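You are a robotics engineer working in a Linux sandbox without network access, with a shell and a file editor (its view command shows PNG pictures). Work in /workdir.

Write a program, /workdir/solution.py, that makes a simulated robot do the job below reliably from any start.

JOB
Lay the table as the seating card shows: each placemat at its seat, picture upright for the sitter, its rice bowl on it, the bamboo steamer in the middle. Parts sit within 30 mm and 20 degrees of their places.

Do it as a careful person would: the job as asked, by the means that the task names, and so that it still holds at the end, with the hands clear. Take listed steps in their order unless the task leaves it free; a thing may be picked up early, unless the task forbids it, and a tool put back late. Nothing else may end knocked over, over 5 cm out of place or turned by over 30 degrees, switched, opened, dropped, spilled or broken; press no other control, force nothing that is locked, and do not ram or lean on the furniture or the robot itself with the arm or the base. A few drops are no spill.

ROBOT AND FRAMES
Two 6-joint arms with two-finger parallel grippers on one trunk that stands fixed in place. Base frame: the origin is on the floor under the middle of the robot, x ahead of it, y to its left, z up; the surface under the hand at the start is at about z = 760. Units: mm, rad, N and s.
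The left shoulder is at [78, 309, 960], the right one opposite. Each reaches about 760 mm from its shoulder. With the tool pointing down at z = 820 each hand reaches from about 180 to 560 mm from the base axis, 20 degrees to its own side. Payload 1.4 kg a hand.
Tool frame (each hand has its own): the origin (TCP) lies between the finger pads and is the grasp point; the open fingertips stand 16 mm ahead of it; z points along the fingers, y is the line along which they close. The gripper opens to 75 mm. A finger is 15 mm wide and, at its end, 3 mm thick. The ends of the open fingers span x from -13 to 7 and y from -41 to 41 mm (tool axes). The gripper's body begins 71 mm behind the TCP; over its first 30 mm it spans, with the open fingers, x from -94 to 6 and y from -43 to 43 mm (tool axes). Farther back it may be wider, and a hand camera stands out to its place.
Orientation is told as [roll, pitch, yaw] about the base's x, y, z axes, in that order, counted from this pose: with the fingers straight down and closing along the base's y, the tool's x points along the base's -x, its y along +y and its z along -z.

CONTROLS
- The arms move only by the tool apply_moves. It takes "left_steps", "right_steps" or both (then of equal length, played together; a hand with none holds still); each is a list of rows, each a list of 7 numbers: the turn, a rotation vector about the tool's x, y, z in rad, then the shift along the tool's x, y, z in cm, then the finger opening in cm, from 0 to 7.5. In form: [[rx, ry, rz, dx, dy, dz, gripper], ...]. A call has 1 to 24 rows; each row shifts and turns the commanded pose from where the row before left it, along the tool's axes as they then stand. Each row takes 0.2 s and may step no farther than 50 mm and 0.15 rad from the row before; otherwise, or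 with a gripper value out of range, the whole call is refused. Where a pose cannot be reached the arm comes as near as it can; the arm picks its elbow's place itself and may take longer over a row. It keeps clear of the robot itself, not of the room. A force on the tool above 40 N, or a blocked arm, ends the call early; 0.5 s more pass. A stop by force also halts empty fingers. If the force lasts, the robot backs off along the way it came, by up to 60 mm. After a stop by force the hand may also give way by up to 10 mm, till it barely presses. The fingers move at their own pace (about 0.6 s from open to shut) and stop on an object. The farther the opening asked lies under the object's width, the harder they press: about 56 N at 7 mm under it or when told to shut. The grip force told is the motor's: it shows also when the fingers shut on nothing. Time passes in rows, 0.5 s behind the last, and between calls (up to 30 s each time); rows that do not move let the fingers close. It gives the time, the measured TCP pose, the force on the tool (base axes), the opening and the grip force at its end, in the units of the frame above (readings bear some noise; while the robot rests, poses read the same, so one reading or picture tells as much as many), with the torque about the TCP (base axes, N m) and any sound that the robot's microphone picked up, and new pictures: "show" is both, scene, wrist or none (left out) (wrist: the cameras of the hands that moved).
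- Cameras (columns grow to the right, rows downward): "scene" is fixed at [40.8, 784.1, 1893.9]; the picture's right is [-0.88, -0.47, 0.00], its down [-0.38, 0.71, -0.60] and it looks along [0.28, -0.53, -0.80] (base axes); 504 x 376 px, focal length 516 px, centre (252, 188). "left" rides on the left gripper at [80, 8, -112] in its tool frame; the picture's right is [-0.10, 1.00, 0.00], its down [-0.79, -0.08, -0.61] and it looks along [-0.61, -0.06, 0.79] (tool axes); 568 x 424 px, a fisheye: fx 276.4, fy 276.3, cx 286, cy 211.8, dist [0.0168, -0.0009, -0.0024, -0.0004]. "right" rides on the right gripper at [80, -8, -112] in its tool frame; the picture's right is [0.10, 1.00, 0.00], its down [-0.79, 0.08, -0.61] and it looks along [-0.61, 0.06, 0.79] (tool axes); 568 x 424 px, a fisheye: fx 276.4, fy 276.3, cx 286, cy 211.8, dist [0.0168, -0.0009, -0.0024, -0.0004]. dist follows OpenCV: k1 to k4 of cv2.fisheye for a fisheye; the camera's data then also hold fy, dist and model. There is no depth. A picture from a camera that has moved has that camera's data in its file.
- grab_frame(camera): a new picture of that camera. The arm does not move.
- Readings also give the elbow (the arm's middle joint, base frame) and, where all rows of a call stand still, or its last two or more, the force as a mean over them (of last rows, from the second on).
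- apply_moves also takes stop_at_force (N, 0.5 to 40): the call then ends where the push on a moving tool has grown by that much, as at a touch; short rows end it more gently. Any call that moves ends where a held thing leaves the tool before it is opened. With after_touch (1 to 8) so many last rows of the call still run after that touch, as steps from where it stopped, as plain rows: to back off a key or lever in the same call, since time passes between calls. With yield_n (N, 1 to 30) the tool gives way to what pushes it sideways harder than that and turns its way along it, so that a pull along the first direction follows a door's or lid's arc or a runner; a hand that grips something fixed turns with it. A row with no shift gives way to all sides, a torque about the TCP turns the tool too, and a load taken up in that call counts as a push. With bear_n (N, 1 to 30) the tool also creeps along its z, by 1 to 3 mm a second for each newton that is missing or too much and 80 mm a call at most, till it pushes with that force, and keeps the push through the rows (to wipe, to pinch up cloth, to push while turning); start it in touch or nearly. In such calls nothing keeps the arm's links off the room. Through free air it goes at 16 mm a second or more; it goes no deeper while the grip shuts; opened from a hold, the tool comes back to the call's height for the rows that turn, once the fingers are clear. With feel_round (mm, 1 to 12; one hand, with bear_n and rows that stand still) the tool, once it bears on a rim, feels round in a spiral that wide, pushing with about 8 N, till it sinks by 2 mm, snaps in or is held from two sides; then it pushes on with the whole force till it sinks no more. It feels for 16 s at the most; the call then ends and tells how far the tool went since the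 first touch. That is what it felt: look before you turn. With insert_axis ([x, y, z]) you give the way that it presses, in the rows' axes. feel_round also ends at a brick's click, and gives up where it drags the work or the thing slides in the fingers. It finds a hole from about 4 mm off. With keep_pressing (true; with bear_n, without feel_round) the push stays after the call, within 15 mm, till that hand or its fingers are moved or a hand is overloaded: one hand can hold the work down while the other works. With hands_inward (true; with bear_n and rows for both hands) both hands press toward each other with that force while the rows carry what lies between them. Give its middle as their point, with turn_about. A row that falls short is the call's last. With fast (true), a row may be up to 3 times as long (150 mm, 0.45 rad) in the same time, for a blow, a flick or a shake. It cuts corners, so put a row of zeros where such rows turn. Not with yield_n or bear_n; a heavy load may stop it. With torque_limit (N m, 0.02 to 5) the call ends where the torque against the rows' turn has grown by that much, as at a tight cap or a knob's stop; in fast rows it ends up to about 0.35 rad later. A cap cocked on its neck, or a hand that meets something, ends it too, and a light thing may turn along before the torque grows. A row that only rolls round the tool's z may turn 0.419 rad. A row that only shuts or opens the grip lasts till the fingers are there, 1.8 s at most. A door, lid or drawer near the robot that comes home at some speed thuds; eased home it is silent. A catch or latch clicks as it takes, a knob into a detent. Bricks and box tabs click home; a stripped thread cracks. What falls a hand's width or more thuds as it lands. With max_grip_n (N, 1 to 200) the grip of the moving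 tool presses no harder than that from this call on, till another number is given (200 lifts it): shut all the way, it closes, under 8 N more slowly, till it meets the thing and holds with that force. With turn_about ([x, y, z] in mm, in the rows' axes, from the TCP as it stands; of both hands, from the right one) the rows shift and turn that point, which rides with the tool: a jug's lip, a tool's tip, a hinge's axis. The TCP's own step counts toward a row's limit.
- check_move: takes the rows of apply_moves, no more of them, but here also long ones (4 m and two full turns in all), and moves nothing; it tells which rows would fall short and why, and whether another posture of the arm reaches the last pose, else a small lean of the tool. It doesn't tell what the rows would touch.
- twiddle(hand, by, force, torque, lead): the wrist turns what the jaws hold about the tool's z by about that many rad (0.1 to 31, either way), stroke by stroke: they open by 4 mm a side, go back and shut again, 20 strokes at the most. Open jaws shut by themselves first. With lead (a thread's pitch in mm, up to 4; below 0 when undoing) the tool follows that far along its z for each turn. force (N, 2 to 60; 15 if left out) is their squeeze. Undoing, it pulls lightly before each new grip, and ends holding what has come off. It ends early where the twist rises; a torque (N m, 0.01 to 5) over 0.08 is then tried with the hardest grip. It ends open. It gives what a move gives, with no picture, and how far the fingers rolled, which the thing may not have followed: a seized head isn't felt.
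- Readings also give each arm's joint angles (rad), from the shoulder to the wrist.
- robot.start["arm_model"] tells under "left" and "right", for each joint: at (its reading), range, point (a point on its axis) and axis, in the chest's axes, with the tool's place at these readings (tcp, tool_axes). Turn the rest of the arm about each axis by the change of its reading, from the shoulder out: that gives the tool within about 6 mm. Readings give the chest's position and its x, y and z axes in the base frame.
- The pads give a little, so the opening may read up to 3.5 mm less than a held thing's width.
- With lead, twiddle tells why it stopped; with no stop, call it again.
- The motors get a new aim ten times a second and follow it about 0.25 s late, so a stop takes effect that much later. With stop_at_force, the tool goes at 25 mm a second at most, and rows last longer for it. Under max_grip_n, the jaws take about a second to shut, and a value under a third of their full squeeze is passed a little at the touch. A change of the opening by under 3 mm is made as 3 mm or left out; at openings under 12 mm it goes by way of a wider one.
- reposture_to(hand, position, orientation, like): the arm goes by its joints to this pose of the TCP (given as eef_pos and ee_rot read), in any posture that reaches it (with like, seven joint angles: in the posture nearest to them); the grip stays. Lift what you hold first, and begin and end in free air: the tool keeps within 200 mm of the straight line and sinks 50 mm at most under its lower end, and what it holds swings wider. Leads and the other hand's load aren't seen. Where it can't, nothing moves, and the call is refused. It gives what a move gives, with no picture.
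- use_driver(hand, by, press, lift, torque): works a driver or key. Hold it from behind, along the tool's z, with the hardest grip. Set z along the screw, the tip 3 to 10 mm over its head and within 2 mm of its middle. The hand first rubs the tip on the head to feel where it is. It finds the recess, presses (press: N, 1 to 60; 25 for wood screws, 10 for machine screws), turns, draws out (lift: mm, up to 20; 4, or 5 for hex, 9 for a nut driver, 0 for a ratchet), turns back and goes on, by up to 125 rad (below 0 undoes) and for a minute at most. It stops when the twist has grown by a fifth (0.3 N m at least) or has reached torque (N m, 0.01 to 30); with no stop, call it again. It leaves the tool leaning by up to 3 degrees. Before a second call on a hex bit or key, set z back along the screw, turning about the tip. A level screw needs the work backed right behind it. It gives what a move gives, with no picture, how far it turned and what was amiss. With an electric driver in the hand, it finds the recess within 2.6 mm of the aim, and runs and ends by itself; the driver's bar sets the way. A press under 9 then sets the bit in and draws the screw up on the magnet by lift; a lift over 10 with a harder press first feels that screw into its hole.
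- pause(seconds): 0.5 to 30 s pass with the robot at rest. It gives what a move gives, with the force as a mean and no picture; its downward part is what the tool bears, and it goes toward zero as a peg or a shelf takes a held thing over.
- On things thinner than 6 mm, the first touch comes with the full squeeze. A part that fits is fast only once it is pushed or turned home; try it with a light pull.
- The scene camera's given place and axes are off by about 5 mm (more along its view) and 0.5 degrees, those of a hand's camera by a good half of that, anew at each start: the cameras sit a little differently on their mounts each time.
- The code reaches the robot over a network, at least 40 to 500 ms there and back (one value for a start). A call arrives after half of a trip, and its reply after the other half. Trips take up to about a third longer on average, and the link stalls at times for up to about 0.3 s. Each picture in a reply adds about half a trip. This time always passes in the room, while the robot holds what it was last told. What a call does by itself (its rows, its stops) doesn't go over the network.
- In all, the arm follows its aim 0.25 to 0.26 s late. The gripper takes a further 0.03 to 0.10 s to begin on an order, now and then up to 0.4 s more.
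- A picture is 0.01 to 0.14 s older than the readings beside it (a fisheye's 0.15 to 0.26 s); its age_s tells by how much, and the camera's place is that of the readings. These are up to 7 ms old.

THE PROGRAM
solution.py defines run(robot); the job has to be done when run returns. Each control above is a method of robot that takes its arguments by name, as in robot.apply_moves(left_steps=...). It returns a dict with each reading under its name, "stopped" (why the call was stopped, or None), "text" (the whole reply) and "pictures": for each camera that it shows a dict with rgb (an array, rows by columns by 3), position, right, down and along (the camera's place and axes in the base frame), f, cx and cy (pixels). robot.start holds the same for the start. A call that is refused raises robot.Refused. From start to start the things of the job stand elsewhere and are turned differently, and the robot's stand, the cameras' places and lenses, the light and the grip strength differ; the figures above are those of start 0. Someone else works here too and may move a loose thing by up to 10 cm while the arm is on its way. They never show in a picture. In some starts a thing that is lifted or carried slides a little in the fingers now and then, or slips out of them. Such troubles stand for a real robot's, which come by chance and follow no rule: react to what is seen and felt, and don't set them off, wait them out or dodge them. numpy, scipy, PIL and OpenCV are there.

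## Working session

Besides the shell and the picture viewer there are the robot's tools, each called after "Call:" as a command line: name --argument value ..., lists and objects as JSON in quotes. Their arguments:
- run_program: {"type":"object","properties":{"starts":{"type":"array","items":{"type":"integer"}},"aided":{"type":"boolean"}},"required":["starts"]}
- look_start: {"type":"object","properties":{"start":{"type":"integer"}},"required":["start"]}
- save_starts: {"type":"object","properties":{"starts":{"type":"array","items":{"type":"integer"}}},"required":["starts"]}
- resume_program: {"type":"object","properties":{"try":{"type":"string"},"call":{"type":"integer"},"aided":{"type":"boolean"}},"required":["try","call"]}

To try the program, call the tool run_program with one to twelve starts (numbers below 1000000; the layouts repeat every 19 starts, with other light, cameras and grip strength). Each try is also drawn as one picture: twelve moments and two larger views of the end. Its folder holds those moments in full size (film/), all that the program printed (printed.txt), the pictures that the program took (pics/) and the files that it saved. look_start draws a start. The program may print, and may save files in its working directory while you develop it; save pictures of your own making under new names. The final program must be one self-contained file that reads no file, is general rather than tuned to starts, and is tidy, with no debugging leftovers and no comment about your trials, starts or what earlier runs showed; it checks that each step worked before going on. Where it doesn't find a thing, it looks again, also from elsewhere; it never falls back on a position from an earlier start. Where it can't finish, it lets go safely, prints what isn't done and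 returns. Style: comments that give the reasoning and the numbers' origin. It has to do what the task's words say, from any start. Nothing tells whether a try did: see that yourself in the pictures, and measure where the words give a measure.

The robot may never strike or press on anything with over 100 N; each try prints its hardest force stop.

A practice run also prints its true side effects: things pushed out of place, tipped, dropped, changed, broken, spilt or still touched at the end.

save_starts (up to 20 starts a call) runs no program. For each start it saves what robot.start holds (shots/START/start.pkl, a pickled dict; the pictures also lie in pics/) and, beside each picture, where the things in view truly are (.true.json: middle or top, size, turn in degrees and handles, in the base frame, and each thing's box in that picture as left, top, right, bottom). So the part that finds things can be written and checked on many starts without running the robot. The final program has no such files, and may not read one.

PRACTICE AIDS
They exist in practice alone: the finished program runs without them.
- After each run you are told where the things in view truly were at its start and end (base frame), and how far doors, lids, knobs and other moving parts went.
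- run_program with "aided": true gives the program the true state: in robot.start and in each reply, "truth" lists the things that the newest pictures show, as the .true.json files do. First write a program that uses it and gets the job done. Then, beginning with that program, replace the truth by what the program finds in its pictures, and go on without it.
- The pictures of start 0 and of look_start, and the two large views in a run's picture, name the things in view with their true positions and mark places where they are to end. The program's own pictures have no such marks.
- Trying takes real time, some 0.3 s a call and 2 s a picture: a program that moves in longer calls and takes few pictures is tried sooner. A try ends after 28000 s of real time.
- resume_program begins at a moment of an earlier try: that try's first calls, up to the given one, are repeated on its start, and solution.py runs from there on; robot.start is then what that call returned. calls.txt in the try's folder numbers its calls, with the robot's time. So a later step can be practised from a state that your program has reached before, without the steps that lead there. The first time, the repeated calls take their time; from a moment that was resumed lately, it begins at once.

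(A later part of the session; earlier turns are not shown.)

```bash
cd /workdir; cat dev/src/p8_job.py
```

```text
# ---------------------------------------------------------------- choosing the next step

# The task allows 30 mm and 20 degrees. Aim well inside that, and don't redo what has once passed
# unless it is later seen to be near the limit.
NEAR, STILL_NEAR = 12.0, 19.0
STRAIGHT, STILL_STRAIGHT = np.radians(11.5), np.radians(14.5)


class Step:
    """One action: the hand goes above the thing, act(arm, offset) does the work, and the thing should be at end."""

    def __init__(self, label, thing, hand, above, act, end):
        self.label, self.thing, self.hand, self.above, self.act, self.end = label, thing, hand, above, act, end
        self.turned = 0.0        # how far a mat should turn
        self.way = [end]         # of its middle
        self.makes_way_for = None


class Planner:
    def __init__(self, scene):
        self.scene = scene
        self.card_pushes = 5     # that may still be made
        self.card_slack = 0.0

    def laid(self, mat):
        if mat.askew is None or mat.below or self.scene.above(mat):
            return False
        near, straight = (STILL_NEAR, STILL_STRAIGHT) if mat.done else (NEAR, STRAIGHT)
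        place = self.scene.place_of(mat.seat)
        passed = (norm(mat.xy - place) < near and abs(mat.askew) < straight
                  and norm(mat.xy - mat.seat.xy) < min(near + 0.45 * norm(place - mat.seat.xy), 26))
        mat.done |= passed
        return passed

    def stands_at(self, thing, xy):
        passed = norm(thing.xy - xy) < (STILL_NEAR if thing.done else NEAR)
        thing.done |= passed and thing.doubt < GOOD
        return passed

    def open_seats(self):
        laid = [mat.seat for mat in self.scene.all("mat") if self.laid(mat)]
        return [seat for seat in self.scene.seats if seat not in laid]

    def open_places(self):
        """The tall things that aren't in their places yet, and these places.

        A seat gets a bowl of its colour; among like bowls, the one that was found nearest. Far places come first,
        so that nothing is carried past what already stands, and the steamer comes last.
        """
        scene = self.scene
        bowls, mats = scene.all("bowl"), [mat for mat in scene.all("mat") if mat.done]
        spots = [np.mean([seat.xy] + [mat.xy for mat in mats if mat.seat is seat], 0) for seat in scene.seats]
        cost = [[np.sqrt(norm(bowl.found_at - seat.xy))
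                 + (1e4 * norm(np.median(bowl.tints, 0) - seat.tint) ** 2 if bowl.tints else 0)
                 for bowl in bowls] for seat in scene.seats]
        places = sorted(((bowls[j], spots[i]) for i, j in zip(*linear_sum_assignment(cost))), key=lambda p: -p[1][0])
        # The plan draws the steamer a little off the table's own middle: keep near to both.
        places += [(steamer, 0.7 * scene.middle + 0.3 * scene.table.middle) for steamer in scene.all("steamer")]
        return [(thing, xy) for thing, xy in places if not self.stands_at(thing, xy)]

    def not_done(self):
        scene = self.scene
        left = [f"{scene.missing(kind)} {kind} not found" for kind in SIZES if scene.missing(kind)]
        left += [f"no mat lies rightly at the seat at {seat.xy.round()}" for seat in self.open_seats()]
        return left + [f"no {thing.kind} stands at {xy.round()}" for thing, xy in self.open_places()]

    def choose(self, mats_first=True):
        """The most urgent step. What has failed three times in a row waits, if anything else can be done."""
        first = None
        for step in filter(None, self.steps(mats_first)):
            if not step.thing or step.thing.fails < 3:
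                return step
            first = first or step
        return first

    def steps(self, mats_first):
        """Steps that would bring the job forward, the most urgent first; None where one can't be planned."""
        scene = self.scene
        if self.open_seats() and mats_first:
            yield from self.mat_steps()
            return
        places = self.open_places()
        for thing, xy in places:
            if scene.room(xy, thing.radius, scene.tall([thing])) > -8 and (thing.kind == "bowl" or len(places) == 1):
                yield self.bring(thing, xy)
        for thing, xy in places:
            for other in scene.tall([thing]):
                if scene.room(xy, thing.radius, [other]) < 25 and other in dict(places):
                    yield self.park(other)
        for thing, xy in places:
            if scene.room(xy, thing.radius, scene.tall([thing])) > -8:
                yield self.bring(thing, xy)

    def mat_steps(self):
        scene = self.scene
        seats, mats = self.open_seats(), [mat for mat in scene.all("mat") if not self.laid(mat)]
        for thing in scene.tall():
            on_mat = any(norm(thing.xy - mat.xy) < MAT_R + thing.radius - 25 for mat in mats)
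            if on_mat or not thing.done and scene.lane_gap(thing.xy, thing.radius, seats) < -5:
                yield self.park(thing)
        for seat in seats:
            if scene.card.gap(seat.xy) - MAT_R < -10 and self.card_pushes:
                yield self.ease_card(seat)
        tops = [mat for mat in mats if mat.seat and not scene.above(mat)]
        free = sorted((mat for mat in tops if not mat.below and mat.askew is not None), key=lambda mat: -mat.seat.xy[0])
        routes = [(mat, *scene.route(mat, scene.place_of(mat.seat))) for mat in free]
        suspects = [mat for mat in scene.all("mat") if scene.may_hide(mat)]
        # A mat that has made way for another stays put till that has passed, and one that may hide another
        # till it has been felt, unless nothing else can be done.
        for waiting in (False, True):
            ready = [route for route in routes if (route[0].waits_for in mats or route[0] in suspects) == waiting]
            for mat, path, blockers in ready:
                if not blockers:
                    yield self.deliver(mat, path)
            if not waiting:
                yield from (self.skim(mat) for mat in suspects)
                for mat in [mat for mat in tops if mat.below]:
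                    yield from (way(mat) for way in (self.peel, self.skim)[::-1 if mat.fails == 2 else 1])
            blocks = [(other, path, mat) for mat, path, blockers in ready for other in blockers]
            shoves = [(*self.clear_spot(other, path), other, mat) for other, path, mat in blocks if other.kind == "mat"]
            for _, spot, other, mat in sorted(shoves, key=lambda shove: shove[0]):
                yield self.shove(other, spot, mat)
            for other, path, _ in blocks:
                if other.kind != "mat":
                    yield self.park(other, path)
        # Nothing could be planned: make room beside the mats, or move a stack into the open.
        for mat in tops + suspects:
            for other in sorted(scene.tall(), key=lambda thing: norm(thing.xy - mat.xy))[:2]:
                if scene.room(mat.xy, MAT_R, [other]) < 90:
                    yield self.park(other, mat.xy[None], 100)
            if len(mat.below) == 1 or mat in suspects:
                others = np.array([other.xy for other in scene.in_the_way(mat)])
                yield self.shove(mat, self.clear_spot(mat, others, 60)[1], None)

    # ------------------------------------------------------------ steps with mats

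    def slide_step(self, label, mat, fingers, hand, tilt, rolls, way):
        # A mat follows the fingers from about 2 N on, two of them from 4 N.
        level, force = (1.5, 4.5) if mat.below or self.scene.may_hide(mat) else (1, 3.5)
        force += min(mat.fails, 2)
        above = raised(hand, tip_pose(hand, fingers[0], TOP + MAT_H, tilt, rolls[0]), 85)
        step = Step(label, mat, hand, above, lambda arm, _: drag(arm, fingers, tilt, rolls, level, force), way[-1])
        step.way = way
        step.info = f"press {fingers[0] - mat.xy} rho {norm(fingers[0] - mat.xy):.0f} move {fingers[-1] - fingers[0]} tilt {tilt:.2f} rolls {rolls[[0, -1]]}"
        return step

    def drag_step(self, label, mat, path, askew=0.0):
        how = plan_drag(self.scene, mat, path, askew)
        if how is None:
            return None
        count, turned, *slide = how
        step = self.slide_step(label, mat, *slide, path[:count])
        step.turned = turned
        return step

    def deliver(self, mat, path):
        """Drag a free mat to its seat, turning it on the way; by a detour if the way is too short for that."""
        scene, cells, askew = self.scene, self.scene.cells, mat.askew
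        step = self.drag_step("drag a mat to its seat", mat, path, askew)
        if step and abs(askew - step.turned) < 0.8 * STRAIGHT + norm(step.end - path[-1]) / 200:
            return step
        cost = (np.abs(norm(cells - mat.xy) - min(20 + 150 * abs(askew), 150))
                + 0.3 * (scene.ways_from(mat)[0] + norm(cells - path[-1]))
                + 4 * np.maximum(25 - scene.room(cells, MAT_R, scene.in_the_way(mat)), 0)
                + 0.3 * np.maximum(shoulder_distances(cells).min(0) - 480, 0))
        for _ in range(4):
            way, blockers = scene.route(mat, cells[cost.argmin()])
            detour = None if blockers else self.drag_step("turn a mat", mat, way, askew)
            if detour and detour.turned * np.sign(askew) > min(0.45 * abs(askew), 0.35):
                return detour
            cost[norm(cells - way[-1]) < 45] = np.inf
        return step if len(path) > 3 else None

    def peel(self, mat):
        """Pull the top mat off the ones below. It may brush other mats on the way, but nothing else."""
        scene = self.scene
        options = []
        for overhang, fingers, path, turned in peeling_strokes(mat):
            hard = scene.room(path, MAT_R, scene.tall())
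            room = scene.room(path[1:], MAT_R, scene.in_the_way(mat)).min()
            short = max(2 * MAT_R + 18 - min(norm(path[-1] - lower.xy) for lower in mat.below), 0)
            if hard.min() > min(hard[0] - 2, 5) and room > -30:
                to_go = 0.3 * norm(path[-1] - mat.seat.xy) + 35 * abs((mat.askew or 0.0) - turned)
                far = 0.4 * max(shoulder_distances(fingers).max(1).min() - 540, 0)
                options.append((short + 3 * len(path) + to_go - 4 * min(overhang, 40) + far + mat.luck()
                                - 2 * min(room, 25) - 4 * min(room, 0), fingers, path))
        for _, fingers, path in sorted(options, key=lambda option: option[0]):
            how = plan_slide(scene, fingers)
            if how:
                return self.slide_step("peel a mat off", mat, fingers, *how[1:], path)
        return None

    def skim(self, mat):
        how = plan_skim(self.scene, mat)
        if how is None:
            return None
        hand, path, tilt, roll = how
        above = raised(hand, tip_pose(hand, path[7], TOP + MAT_H, tilt, roll), 85)
        return Step("skim a mat off", mat, hand, above, lambda arm, _: skim(arm, mat, path, tilt, roll),
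                    mat.xy + 0.4 * (path[-1] - path[4]))

    def clear_spot(self, mat, avoid, gap=15):
        """The cost of moving a mat clear of some points, and where to: not far, and not away from its own seat."""
        scene, cells = self.scene, self.scene.cells
        room = np.minimum(scene.room(cells, MAT_R, scene.in_the_way(mat)),
                          norm(cells[:, None] - avoid).min(1) - 2 * MAT_R - gap + 10)
        home = mat.seat.xy if mat.seat else scene.middle
        cost = (scene.ways_from(mat)[0] + 0.7 * (norm(cells - home) - norm(mat.xy - home)) + 100 * mat.done
                + 20 * np.maximum(15 - room, 0) + 3 * np.maximum(shoulder_distances(cells).min(0) - 520, 0))
        return cost.min(), cells[cost.argmin()]

    def shove(self, mat, spot, blocked):
        """Drag a mat aside, with what lies under it."""
        way, blockers = self.scene.route(mat, spot)
        if blockers or len(way) < 4 or self.scene.above(mat):
            return None
        step = self.drag_step("drag a mat aside", mat, way, 0.0 if mat.below else mat.askew or 0.0)
        if step:
            step.makes_way_for = blocked
        return step

    def ease_card(self, seat):
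        how = plan_card_push(self.scene, seat, self.card_slack)
        if how is None:
            return None
        hand, poses, after = how
        return Step("ease the card off a seat", None, hand, raised(hand, poses[0], 70),
                    lambda arm, _: push_card(arm, *poses), after)

    # ------------------------------------------------------------ steps with bowls and the steamer

    def carry_step(self, label, thing, goal):
        """Carry low round the other things if there is a way, else over them."""
        scene = self.scene
        path, blockers = scene.route(thing, goal)
        floors = [scene.floor_at(xy) for xy in (thing.xy, goal)]
        low = [] if blockers else [(resample(path, 25), 22)]
        for way, rise in low + [(resample(np.array([thing.xy, goal]), 25), 90)]:
            how = plan_carry(scene, thing, way, rise)
            if how:
                hand, side, swings, leans = how
                above = clear_of_rim(hand, rim_pose(hand, thing.kind, way[0], floors[0], side, swings[0], leans[0]))
                # What the hand finds amiss at the start holds only for postures near to that one.
                fading = np.exp(-(norm(way - way[0])[:, None] / 250) ** 2)
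                return Step(label, thing, hand, above, lambda arm, offset: carry(
                    arm, thing, way + fading * offset, rise, floors, side, swings, leans), goal)
        return None

    def bring(self, thing, goal):
        scene, cells = self.scene, self.scene.cells
        step = self.carry_step(f"set a {thing.kind} in its place", thing, goal - thing.miss * (norm(goal - thing.xy) < 45))
        if step:
            return step
        # Out of one arm's reach: hand it over by way of a spot that both arms reach.
        room = scene.room(cells, thing.radius, scene.tall([thing]))
        spot = cells[(shoulder_distances(cells).max(0) + 20 * np.maximum(35 - room, 0)).argmin()]
        return self.carry_step(f"hand a {thing.kind} over", thing, spot) if norm(spot - thing.xy) > 60 else None

    def park(self, thing, avoid=None, gap=15):
        """Set a tall thing down off the lanes of the mats; shift its new neighbours first if need be."""
        scene, cells = self.scene, self.scene.cells
        room = np.minimum(scene.room(cells, 0, scene.all("mat")), scene.lane_gap(cells, 0))
        if avoid is not None:
            room = np.minimum(room, norm(cells[:, None] - avoid).min(1) - MAT_R - gap + 10)
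        far = shoulder_distances(cells).min(0)
        good = (room > BOWL_R + 8) & (far > 200) & (far < 560)
        layouts = parking_layouts(thing, cells[good], room[good], np.maximum(far[good] - 430, 0), [], scene.tall([thing]), 2)
        for _, moves in layouts[:4]:
            for other, spot in moves:
                if scene.room(spot, other.radius, scene.tall([other])) > 6:
                    step = self.carry_step(f"park a {other.kind}", other, spot)
                    if step:
                        return step
        return None


# ---------------------------------------------------------------- the job

MOST_STEPS = 80                  # a table takes about 35


class Job:
    """Look, take the most urgent step, look at what it did, and so on till a look at everything finds nothing amiss."""

    def __init__(self, robot):
        self.eyes = Observer(robot)
        self.scene = self.planner = None
        self.searches = 6            # that may still be made in vain
        self.wary = True             # after a step was called off, the next goes by the fresh look

    def unsure(self):
        """Whether a tall thing is unaccounted for, or a bowl's colour once that matters."""
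        untinted = any(not bowl.tints for bowl in self.scene.all("bowl")) and not self.planner.open_seats()
        return self.scene.missing("bowl") or self.scene.missing("steamer") or untinted

    def search(self, enough):
        if self.searches and not enough():
            DBG("SEARCH", self.planner.not_done())
            self.eyes.search(enough)
            self.searches -= not enough()

    def planned(self, mats_first=True):
        """The most urgent step, planned on a fresh sight of its thing; None only after a fresh sight of all."""
        for _ in range(30):
            self.search(lambda: not self.unsure())
            step = self.planner.choose(mats_first)
            stale = [thing for thing in ([step.thing] if step else self.scene.things) if thing and not thing.fresh]
            if not stale:
                break
            hand = min(self.eyes.busy, default="left")
            self.eyes.inspect(min(stale, key=lambda t: norm(t.xy - self.eyes.arms[hand].pos[:2])), step and step.hand)
        return step

    def next_step(self):
        step = self.planned()
        if step is None and self.planner.not_done():
            self.search(lambda: not self.planner.not_done() or self.planner.choose())
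            if self.scene.missing("mat") and self.searches:
                for mat in self.scene.all("mat"):
                    mat.single = False       # one of them was felt wrongly
            step = self.planned() or self.planned(mats_first=False)
        return step

    def recover(self, arm):
        """After a move that was cut short: set down what is held, and rise."""
        for _ in range(3):
            try:
                if arm.holding and arm.width > 1.2:
                    arm.shift(min(TOP + 46 - arm.pos[2], 0) * UP, 3)
                if arm.holding:
                    let_go(arm, 48)
                arm.move(raised(arm.hand, arm.aim, max(TOP + 110 - arm.pos[2], 10)), 15)
                return
            except Hindered:
                arm.width = 0

    def perform(self, step):
        thing, arm = step.thing, self.eyes.arms[step.hand]
        offset = self.eyes.last_look(step.hand, step.above, thing)
        if offset is None and self.wary:
            print(f"Did not {step.label}: something is not where it was seen")
            self.wary = False
            self.eyes.look(thing.xy if thing else step.above[0][:2], step.hand)
            if thing:
                thing.fresh = False
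            return
        self.wary = True
        end = step.end
        try:
            step.act(arm, np.zeros(2) if offset is None else offset)
        except Hindered as reason:
            print(f"Could not {step.label}: {reason}")
            if thing:
                end = thing.xy if norm(arm.pos[:2] - thing.xy) < thing.radius + 45 else arm.pos[:2]
            self.recover(arm)
        for other in self.scene.things:
            other.fresh, other.doubt = False, other.doubt + 2
            other.fails = other.fails if other is thing else min(other.fails, 2)
        if thing:
            self.check(step, end)
        else:
            self.check_card(step.end)

    def check_card(self, expected):
        planner, before = self.planner, self.scene.card
        found = self.eyes.follow_card(expected)
        planner.card_pushes = (planner.card_pushes - 1) * found
        # The card's middle goes less far than the corner that is pushed.
        short = (expected.xy - self.scene.card.xy) @ unit(expected.xy - before.xy)
        planner.card_slack = np.clip(planner.card_slack + 1.2 * short, -10, 20)

    def check(self, step, end):
        """See where a step has left its thing, and learn from that for the next try."""
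        thing = step.thing
        start, below = thing.xy, [(lower, lower.xy) for lower in thing.below]
        thing.xy, thing.doubt, thing.askew, thing.done, thing.waits_for = end, 30.0, None, False, step.makes_way_for
        self.eyes.look(0.8 * end + 0.2 * start if norm(end - start) < 250 else end, step.hand)
        if thing.kind == "mat" and self.scene.card.gap(np.vstack([step.way, thing.xy])).min() < MAT_R + 10:
            self.eyes.follow_card(self.scene.card)       # a mat can nudge the card
        if step.label.startswith("set"):
            thing.miss = (thing.xy - step.end) * (norm(end - start) < 60 and norm(thing.xy - step.end) < 28)
        failed = norm(thing.xy - start) < 0.6 * norm(step.end - start) - 4
        if step.label.startswith("skim"):
            failed = not thing.single and (failed or not thing.below)
        if step.label.startswith("peel") and thing.below:
            self.eyes.inspect(thing, step.hand)
            # If the lower mat came along, the press lay too far in; if nothing moved, it missed the rim.
            if any(norm(lower.xy - xy) > 8 + 0.4 * norm(thing.xy - start) for lower, xy in below):
                thing.bite, failed = min(thing.bite + 3.5, 7), True
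            else:
                thing.bite = max(thing.bite - 3, -12) if norm(thing.xy - start) < 12 else 0.0
        elif step.label.startswith("peel"):
            thing.single = all(norm(lower.xy - thing.xy) > MAT_R and lower in self.scene.things for lower, _ in below)
        thing.fails = (thing.fails + 1) * failed

    def work(self):
        self.eyes.survey()
        self.scene = self.eyes.scene
        self.planner = Planner(self.scene)
        for _ in range(MOST_STEPS):
            try:
                step = self.next_step()
                if step is None:
                    return
                self.perform(step)
            except Hindered as reason:
                print(f"A move through the air was cut short: {reason}")
                for hand in self.eyes.busy:
                    self.recover(self.eyes.arms[hand])


def run(robot):
    job = Job(robot)
    try:
        job.work()
        job.eyes.rest(job.eyes.busy)
    except (Hindered, robot.Refused) as reason:
        print(f"Stopped early: {reason}")
        for arm in job.eyes.arms.values():
            job.recover(arm)
    left = job.planner.not_done() if job.planner else ["nothing has been laid"]
    print("Not done: " + "; ".join(left) if left else "The table is laid.")
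```

```bash
cd /workdir; cat dev/src/p1_base.py dev/src/p4_arm.py dev/src/p5_scene.py | head -470
```

```text
import re
from itertools import product

import cv2
import numpy as np
from scipy.optimize import least_squares, linear_sum_assignment
from scipy.sparse import coo_matrix
from scipy.sparse.csgraph import dijkstra
from scipy.spatial.transform import Rotation

TOP = 760.0                      # height of the table top
TABLE_SIZE = (700.0, 1240.0)     # depth and width as measured; its place is fitted in every run
MAT_R, MAT_H = 85.0, 4.0         # sizes of the things, mm
BOWL_R, BOWL_H = 57.0, 58.0
STEAMER_R, STEAMER_H = 88.0, 52.0
PLATE_X, PLATE_Y, PLATE_Z = 165.0, 410.0, 842.0     # the plate that carries the arms
SIDE = {"left": 1, "right": -1}
UP = np.array([0.0, 0.0, 1.0])
QUARTER = np.pi / 2


def norm(v):
    return np.linalg.norm(v, axis=-1)


def dot(a, b):
    return (a * b).sum(-1)


def unit(v):
    return v / (norm(v)[..., None] + 1e-9)


def towards(angle):
    return np.stack([np.cos(angle), np.sin(angle)], -1)


def bearing(v):
    return np.arctan2(v[..., 1], v[..., 0])


def wrap(angle):
    return (angle + np.pi) % (2 * np.pi) - np.pi


def at_height(xy, z):
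    xy = np.asarray(xy, float)
    return np.concatenate([xy, np.broadcast_to(z, xy.shape[:-1])[..., None]], -1)


def turn(rotvec):
    return Rotation.from_rotvec(rotvec).as_matrix()


def spin(xy, angle):
    c, s = np.cos(angle), np.sin(angle)
    return np.asarray(xy) @ np.array([[c, s], [-s, c]])


def segment_distance(xy, a, b):
    share = np.clip(dot(xy - a, b - a) / (dot(b - a, b - a) + 1e-9), 0, 1)
    return norm(xy - a - share[..., None] * (b - a))


# ---------------------------------------------------------------- the arms

# Measures from the arm model: axis of the first joint, upper arm, forearm, wrist link, and wrist to TCP.
SHOULDER_X, SHOULDER_Y, SHOULDER_Z, SHOULDER_OUT = 60.0, 300.0, 960.0, 20.0
UPPER_ARM, FOREARM, WRIST_LINK, HAND_Z, HAND_X = 264.0, 252.3, 73.9, 166.4, 44.2
LEAST_BEND = 0.64                # nearer to full stretch the arm's force reading runs wild
TIP = 16.0                       # the fingertips stand this far ahead of the TCP
DOWN = np.diag([-1.0, 1.0, -1.0])
STIFFNESS = np.repeat([80e3, 10e3], 3)       # N mm a rad, as measured: shoulder and elbow, and the wrist's joints
JOINTS = np.eye(6) + np.outer([0, 1, 1, 0, 0, 0], np.eye(6)[3])      # what each does to the posture (see posture_of)


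def shoulder(hand):
    return np.array([SHOULDER_X, SHOULDER_Y * SIDE[hand]])


def nearer_hand(xy):
    return "left" if xy[1] > 0 else "right"


def shoulder_distances(xy):
    return np.array([norm(xy - shoulder(hand)) for hand in SIDE])


def about(axis, angle):
    angle = np.asarray(angle, float)
    return turn(angle.reshape(-1, 1) * np.eye(3)[axis]).reshape(angle.shape + (3, 3))


def pointing(azimuth, tilt, roll):
    """Tool axes with the fingers swung outward from straight down by tilt, and rolled about themselves."""
    return about(2, azimuth) @ about(1, -np.asarray(tilt)) @ DOWN @ about(2, roll)


def posture_of(hand, pos, rot):
    """Azimuth, shoulder lift, elbow bend, wrist pitch, sway and roll for poses of the TCP."""
    x, z = rot[..., 0], rot[..., 2]
    wrist = pos - HAND_Z * z - HAND_X * x - at_height(shoulder(hand), SHOULDER_Z)
    azimuth = bearing(wrist)
    out = at_height(towards(azimuth), 0.0)
    across = np.cross(UP, out)
    pitch = np.arctan2(dot(z, out), z[..., 2]) % (2 * np.pi)
    link = np.sin(pitch)[..., None] * out + np.cos(pitch)[..., None] * UP
    unrolled = np.cross(across, link)
    roll = np.arctan2(dot(np.cross(unrolled, x), z), dot(unrolled, x))
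    end = wrist - WRIST_LINK * link
    far, high = dot(end, out) - SHOULDER_OUT, end[..., 2]
    bend = np.arccos(np.clip((far ** 2 + high ** 2 - UPPER_ARM ** 2 - FOREARM ** 2) / (2 * UPPER_ARM * FOREARM), -1, 1))
    lift = np.arctan2(far, high) - np.arctan2(FOREARM * np.sin(bend), UPPER_ARM + FOREARM * np.cos(bend))
    return np.stack([azimuth, lift, bend, pitch, np.arcsin(np.clip(dot(z, across), -1, 1)), roll], -1)


def pose_of(hand, posture):
    azimuth, lift, bend, pitch, sway, roll = np.moveaxis(posture, -1, 0)
    far = SHOULDER_OUT + UPPER_ARM * np.sin(lift) + FOREARM * np.sin(lift + bend) + WRIST_LINK * np.sin(pitch)
    high = SHOULDER_Z + UPPER_ARM * np.cos(lift) + FOREARM * np.cos(lift + bend) + WRIST_LINK * np.cos(pitch)
    rot = about(2, azimuth) @ about(1, pitch) @ about(0, -sway) @ about(2, roll)
    wrist = at_height(shoulder(hand) + far[..., None] * towards(azimuth), high)
    return wrist + HAND_Z * rot[..., 2] + HAND_X * rot[..., 0], rot


def reaches(hand, pos, rot):
    """Whether the joints allow these poses, with 0.07 rad to spare."""
    azimuth, lift, bend, pitch, sway, roll = np.moveaxis(posture_of(hand, pos, rot), -1, 0)
    return ((bend > LEAST_BEND) & (bend < 2.6) & (np.abs(pitch - lift - bend - 0.24) < 1.47)
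            & (np.abs(sway) < 1.0) & (np.abs(roll) < 1.82) & (np.abs(azimuth) < 1.45))


def tip_offset(rot):
    """From the TCP to where the shut fingertips bear: the lower corner of their end, which spans x from -13 to 7."""
    return TIP * rot[..., 2] - (3 + 10 * np.tanh(rot[..., 2, :1] / 0.07)) * rot[..., 0]


def tip_pose(hand, xy, z, tilt, roll):
    """The pose that puts the shut fingertips at xy, leaning in the plane of the arm."""
    rot = pointing(bearing(xy - shoulder(hand)), tilt, roll)
    return at_height(xy, z) - tip_offset(rot), rot


def pressing(hand, xy, z, tilt, roll, push):
    """The command that makes the fingertips push so (N) at that pose: each soft joint is told to go as much
    farther as it will yield. Far out that is over 5 degrees at the wrist."""
    pos, rot = tip_pose(hand, xy, z, tilt, roll)
    posture, corner = posture_of(hand, pos, rot), np.einsum("...i,...ij->...j", tip_offset(rot), rot)
    moved, turned = pose_of(hand, posture[..., None, :] + 1e-3 * JOINTS)
    levers = (moved + dot(turned, corner[..., None, None, :]) - at_height(xy, z)[..., None, :]) / 1e-3
    return pose_of(hand, posture + dot(levers, push[..., None, :]) / STIFFNESS @ JOINTS)


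def hand_points(opening):
    """Points on the outside of the hand, in tool axes."""
    points = []
    # Each finger widens from its tip: (height above the tip, front edge, thickness).
    for height, front, thick in ((0, -13, 3), (20, -32, 10), (40, -54, 18), (58, -78, 26), (75, -94, 32)):
        points += [(x, side * (opening / 2 + thick), TIP - height)
                   for x in (front, (front + 7) / 2, 7) for side in (-1, 1)]
    points += [(x, y, z) for x in (-94, -44, 6) for y in (-50, 0, 50) for z in (-68, -101)]      # body
    points += [(x, y, z) for x in (45, 75, 105) for y in (-22, 22) for z in (-88, -135)]         # camera
    points += [(-44 + x, y, z) for x, y in ((-35, 0), (35, 0), (0, -35), (0, 35)) for z in (-140, -190)]
    return np.array(points, float)


class Hindered(Exception):
    """A move was cut short."""


class Arm:
    """Keeps track of the commanded pose, from which every row counts, and turns paths into rows."""

    def __init__(self, robot, hand):
        self.robot, self.hand = robot, hand
        self.opening = 75.0
        self.holding = False
        self.bias = np.zeros(6)      # of its camera's pose, see View
        self.read(robot.start)
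        self.aim = self.pos, self.rot

    def read(self, reply):
        self.pos = np.array(reply[self.hand + "_eef_pos"], float)
        self.rot = Rotation.from_euler("xyz", reply[self.hand + "_ee_rot"]).as_matrix() @ DOWN
        self.width = reply[self.hand + "_width"]
        self.force = np.array(reply[self.hand + "_wrist_force"], float)

    def tip(self, tilt, roll):
        """Where that corner of the fingertips is which bears at this tilt and roll."""
        rot = pointing(0.0, tilt, roll)
        return self.pos + self.rot @ (tip_offset(rot) @ rot)

    def send(self, rows, **options):
        for first in range(0, len(rows), 24):
            reply = self.robot.apply_moves(**{self.hand + "_steps": rows[first:first + 24]}, **options)
            self.read(reply)
            short = [float(mm) + 100 * float(rad)
                     for mm, rad in re.findall(r"short by ([\d.]+) mm and ([\d.]+) rad", reply["text"])]
            if reply["stopped"] or "out of reach" in reply["text"]:
                DBG("  HINDERED", [line for line in reply["text"].split("\n") if not line.startswith(("left_", "right_", "chest"))], self.pos, self.aim[0], posture_of(self.hand, *self.aim) * 57.3)
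                if reply["stopped"] or max(short, default=np.inf) > 10 or len(rows) > first + 24:
                    self.aim = self.pos, self.rot
                    raise Hindered(f"{self.hand} arm: {reply['stopped'] or 'out of reach'}")

    def follow(self, positions, rotations, pace, rest=0, **options):
        """Go through these poses at no more than pace mm a row, then stand still for some rows."""
        pos, rot = self.aim
        rows = []
        for next_pos, next_rot in zip(positions, rotations):
            swing = Rotation.from_matrix(rot.T @ next_rot).as_rotvec()
            count = int(np.ceil(max(norm(next_pos - pos) / pace, norm(swing) / 0.145, 1e-6)))
            step = (next_pos - pos) / count
            for _ in range(count):
                rows.append([*(swing / count), *(rot.T @ step / 10), self.opening / 10])
                rot = rot @ turn(swing / count)
            pos = next_pos
        self.aim = pos, rot
        self.send(rows + [[0.0] * 6 + [self.opening / 10]] * rest, **options)

    def move(self, pose, pace):
        self.follow([pose[0]], [pose[1]], pace)

    def shift(self, by, pace, rest=0):
        self.follow([self.aim[0] + by], [self.aim[1]], pace, rest)

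    def grip(self, opening, **options):
        self.opening = opening
        self.send([[0.0] * 6 + [opening / 10]], **options)

    def travel(self, goal, opening):
        """Go through free air by the joints: every pose on that way can be reached if both ends can."""
        self.aim, self.opening = (self.pos, self.rot), opening
        first, last = posture_of(self.hand, *self.aim), posture_of(self.hand, *goal)
        pos, rot = pose_of(self.hand, np.linspace(first, last, 200))
        swing = Rotation.from_matrix(rot[:-1].transpose(0, 2, 1) @ rot[1:]).magnitude()
        rows = np.r_[0, np.cumsum(np.maximum(norm(np.diff(pos, axis=0)) / 36, swing / 0.135))]
        picks = np.searchsorted(rows, np.linspace(0, rows[-1], int(rows[-1]) + 2)[1:] - 1e-9)
        self.follow(pos[picks], rot[picks], 45, rest=1)


# ---------------------------------------------------------------- the map of the table

GOOD = 9.0                       # with less doubt than this a thing counts as seen well


def resample(points, step):
    along = np.r_[0, np.cumsum(norm(np.diff(points, axis=0)))]
    marks = np.linspace(0, along[-1], int(along[-1] / step) + 2)
    return np.stack([np.interp(marks, along, points[:, i]) for i in (0, 1)], -1)


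def pair_up(found, known):
    """Which known thing each found one is: by a mat's picture where that was read, else by nearness."""
    def unlike(seen, thing):
        if seen.seat and thing.seat:
            return -100 if seen.seat is thing.seat else 45
        covered = [any(one in other.below for other in others) for one, others in ((seen, found), (thing, known))]
        return min(norm(seen.xy - thing.xy) + 15 * (covered[0] != covered[1]) + 45 * (seen.kind != thing.kind), 45)

    cost = np.reshape([unlike(seen, thing) for seen in found for thing in known], (len(found), len(known)))
    return {found[i]: known[j] for i, j in zip(*linear_sum_assignment(cost)) if cost[i, j] < 45}


class Scene:
    """Where things stand, and where there is room."""

    def __init__(self, table, card, seats, middle):
        self.table, self.card, self.seats, self.middle = table, card, seats, middle
        self.card_home = card.xy
        self.things = []
        axes = [np.arange(-half + 50, half - 49, 10.0) for half in table.size / 2]
        self.grid = table.to_base(np.stack(np.meshgrid(*axes, indexing="ij"), -1))
        self.cells = self.grid.reshape(-1, 2)

    def all(self, *kinds, but=()):
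        return [t for t in self.things if t.kind in kinds and t not in but]

    def tall(self, but=()):
        return self.all("bowl", "steamer", but=but)

    def above(self, mat):
        return [other for other in self.things if mat in other.below]

    def missing(self, kind):
        return (1 if kind == "steamer" else len(self.seats)) - len(self.all(kind))

    def should_show(self, thing, view):
        """Whether enough of a thing's rim lies in plain view that it can't have been overlooked."""
        rim = at_height(thing.xy + thing.radius * towards(AROUND), TOP + thing.height)[None]
        shown = (view.sample(view.clear, rim) > 0) & (norm(rim - view.eye) < 560)
        shown &= ~hidden(view, rim, self.tall([thing]), self.card)
        for upper in self.above(thing):
            shown &= norm(rim[..., :2] - upper.xy) > MAT_R + 12
        return shown.mean() > (0.4 if self.above(thing) else 0.75)

    def merge(self, found, known, view):
        """Take what a view showed into the map. Gives the map's thing for each found one that was taken."""
        same = pair_up(found, known)
        for seen, thing in same.items():
            off = thing.xy - seen.xy
            better = seen.doubt < thing.doubt + 2.5 or norm(off) > 2 * seen.doubt + 6
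            if better:
                # Each view has an error of its own: unless the thing has moved, its old place counts too.
                share = (norm(off) < 18) / (1 + (thing.doubt / seen.doubt) ** 2)
                thing.xy, thing.doubt, thing.buns = seen.xy + share * off, seen.doubt, seen.buns
            if seen.askew is not None and (better or thing.askew is None):
                thing.askew = seen.askew
            thing.seat, thing.tints = seen.seat or thing.seat, thing.tints + seen.tints
        gone = [thing for thing in known if thing not in same.values() and self.should_show(thing, view)]
        self.things = [thing for thing in self.things if thing not in gone]
        for seen in found:
            if seen in same:
                continue
            # A sure find ousts the most doubtful thing of its kind, if there is one too many.
            sure = seen.seat if seen.kind == "mat" else seen.doubt < GOOD + 3
            rivals = [t for t in self.all(seen.kind) if not t.seat and (seen.seat or t not in same.values())]
            if sure and rivals and not self.missing(seen.kind):
                self.things.remove(min(rivals, key=lambda t: norm(t.xy - seen.xy) - 20 * t.doubt))
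            likely = seen.kind != "mat" or seen.doubt < GOOD or any(up.seat and seen in up.below for up in found)
            likely &= all(norm(seen.xy - other.xy) > 50 for other in self.all("steamer"))     # as wide as a mat
            if self.missing(seen.kind) and (sure or likely):
                self.things.append(seen)
                same[seen] = seen
        for seen, thing in same.items():
            thing.fresh |= seen.doubt < GOOD and not (thing.kind == "mat" and (seen.below or self.missing("mat")))
        return same

    def floor_at(self, xy):
        """How high above the table a bowl or the steamer would stand at xy."""
        return MAT_H * any(norm(xy - mat.xy) < MAT_R + 25 for mat in self.all("mat"))

    def tall_in(self, view):
        found = find_tall(view, self.table, self.card)
        for seen in found:
            # On a mat it is nearer to the camera than was reckoned.
            seen.xy += (view.eye[:2] - seen.xy) * self.floor_at(seen.xy) / (view.eye[2] - TOP - seen.height)
        return found

    def note(self, view):
        """Bring the map up to date with a view."""
        self.merge(self.tall_in(view), self.tall(), view)
        mats = find_mats(view, self.table, self.card, self.tall(), self.seats)
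        same = self.merge(mats, self.all("mat"), view)
        for upper, lower in [(same[a], same[b]) for a in same for b in a.below if b in same]:
            lower.below = [other for other in lower.below if other is not upper]
            upper.below = [other for other in upper.below if other is not lower] + [lower]
        for mat in self.all("mat"):
            if not mat.seat and any(norm(mat.xy - other.xy) < SLIVER - 2 for other in self.all("mat", but=[mat])):
                self.things.remove(mat)
        for mat in self.all("mat"):
            mat.below = [low for low in mat.below if low in self.things and norm(low.xy - mat.xy) < 2 * MAT_R - 4]

    def may_hide(self, mat):
        """Whether a mat that is missing could lie right under this one."""
        return self.missing("mat") and not (mat.single or mat.below or self.above(mat))

    def card_strayed(self):
        return norm(self.card.xy - self.card_home)

    def place_of(self, seat):
        """Where a seat's mat is to lie: up to 20 mm off the seat if the card stands that near."""
        spots = seat.xy + np.arange(0, 21, 2.0)[:, None, None] * towards(np.arange(0, 6.28, 0.2))
        spots = spots.reshape(-1, 2)
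        gap = 3 + max(self.card_strayed() - 39, 0)      # more if the card must not go any farther
        return spots[np.minimum(self.card.gap(spots) - MAT_R, gap).round(1).argmax()]

    def room(self, xy, radius, others=()):
        """The least gap between a disc at xy and the table's edge, the card or these things."""
        gap = np.minimum(self.table.margin(xy), self.card.gap(xy))
        for other in others:
            gap = np.minimum(gap, norm(xy - other.xy) - other.radius)
        return gap - radius

    def headroom(self, pos, rot, opening, but=(), card=True):
        """The least gap between a hand at these poses and anything that stands up."""
        points = pos[..., None, :] + hand_points(opening) @ np.swapaxes(rot, -1, -2)
        xy, z = points[..., :2], points[..., 2]
        gap = np.maximum(xy[..., 0] - PLATE_X, z - PLATE_Z) - 12        # the robot itself keeps that far off it
        if card:
            gap = np.minimum(gap, np.maximum(self.card.gap(xy), z - TOP - CARD_H))
        for hand in SIDE:
            gap = np.minimum(gap, norm(xy - shoulder(hand)) - 60)
        for thing in self.tall(but):
            gap = np.minimum(gap, np.maximum(norm(xy - thing.xy) - thing.radius, z - TOP - MAT_H - thing.height))
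        return gap.min(-1)

    def in_the_way(self, thing):
        """The things that a thing must go round: a carried one passes over the mats."""
        return self.all(*SIZES, but=[thing] + thing.below) if thing.kind == "mat" else self.tall([thing])

    def leeway(self, xy, thing):
        """The room that a thing would have at xy. The card gets a wider berth: it can't be put back."""
        return np.minimum(self.room(xy, thing.radius, self.in_the_way(thing)), self.card.gap(xy) - thing.radius - 15)

    def ways_from(self, thing):
        """Cheapest ways over the grid. Tight places cost more, and going through other things very much."""
        room = self.leeway(self.grid, thing)
        cost = 1 + 2 * np.clip(1 - room / 35, 0, 1) ** 2 + np.where(room < 0, 5 - 2 * room, 0)
        cost += 4 * np.maximum(-self.room(self.grid, thing.radius, self.tall([thing])), 0)     # parking is much work
        cost = (cost + 1000 * (self.room(self.grid, thing.radius) < 0)).ravel()
        index = np.arange(cost.size).reshape(room.shape)
        links = [(index[:, :-1], index[:, 1:]), (index[:-1], index[1:]),
                 (index[:-1, :-1], index[1:, 1:]), (index[:-1, 1:], index[1:, :-1])]
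        a, b = (np.concatenate([link[i].ravel() for link in links]) for i in (0, 1))
        graph = coo_matrix((norm(self.cells[a] - self.cells[b]) * (cost[a] + cost[b]) / 2, (a, b)), (cost.size,) * 2)
        return dijkstra(graph, directed=False, indices=norm(self.cells - thing.xy).argmin(), return_predecessors=True)

    def route(self, thing, goal):
        """A way of few straight legs to the goal, in 10 mm steps, and the things that block it."""
        cells, others = self.cells, self.in_the_way(thing)
        before = self.ways_from(thing)[1]
        chain = [norm(cells - goal).argmin()]
        while before[chain[-1]] >= 0:
            chain.append(before[chain[-1]])
        points = np.array([thing.xy, *cells[chain[-2:0:-1]], goal])
        room = np.minimum(self.leeway(points, thing), 28)
        corners = [0]
        while corners[-1] < len(points) - 1:
            i = corners[-1]
            for j in range(len(points) - 1, i, -1):
                leg = np.linspace(points[i], points[j], j - i + 1)
                if (self.leeway(leg, thing) >= room[i:j + 1] - 3).all():
                    break
            corners.append(j)
        path = resample(points[corners], 10)
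        gaps = [norm(path - other.xy) - other.radius - thing.radius for other in others]
        return path, [other for other, gap in zip(others, gaps)
                      if gap[-1] < -4 or gap.min() < min(gap[0], 0) - 4]

    def lane_gap(self, xy, radius, seats=None):
        """The gap to the lanes along which the mats go, from the middle of the table to the seats."""
        return np.min([segment_distance(xy, self.middle, seat.xy) for seat in seats or self.seats], 0) - MAT_R - radius


def parking_layouts(thing, cells, room, toll, taken, standing, depth):
    """Ways to park a thing on one of the cells, cheapest first: (cost, [(thing, spot), ...]).

    Things still standing may be moved in their turn, depth times over; those in taken have their spots.
    """
    gaps = [norm(cells - xy) - other.radius - thing.radius for other, xy in taken + [(t, t.xy) for t in standing]]
    gaps = np.reshape(gaps, (-1, len(cells)))
    own = 200 + toll + 0.2 * norm(cells - thing.xy) - np.minimum(room - thing.radius, 40)
    own += 80 * (cells[:, 1] * thing.xy[1] < -1e4)       # from the other half, it may have to change hands
    own += (2 * np.maximum(30 - gaps, 0) * (gaps >= 12)).sum(0)
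    fixed = gaps[:len(taken)] if depth else gaps
    fit = (room > thing.radius + 8) & (fixed >= 12).all(0) & (norm(cells - thing.xy) > 30)
    guess = np.where(fit, own + 250 * (gaps < 12).sum(0), np.inf)
    layouts = []
    for _ in range((1, 6, 24)[depth]):
        best = guess.argmin()
        if np.isinf(guess[best]):
            break
        guess[norm(cells - cells[best]) < 25] = np.inf
        crowded = [t for t, gap in zip(standing, gaps[len(taken):, best]) if gap < 12]
        cost, moves = own[best], [(thing, cells[best])]
        for other in crowded:
            rest = [t for t in standing if t not in crowded and t not in dict(moves)]
            extra, more = (parking_layouts(other, cells, room, toll, taken + moves, rest, depth - 1) + [(np.inf, [])])[0]
            cost, moves = cost + extra, moves + more
        if cost < np.inf:
            layouts.append((cost, moves))
    return sorted(layouts, key=lambda layout: layout[0])
```

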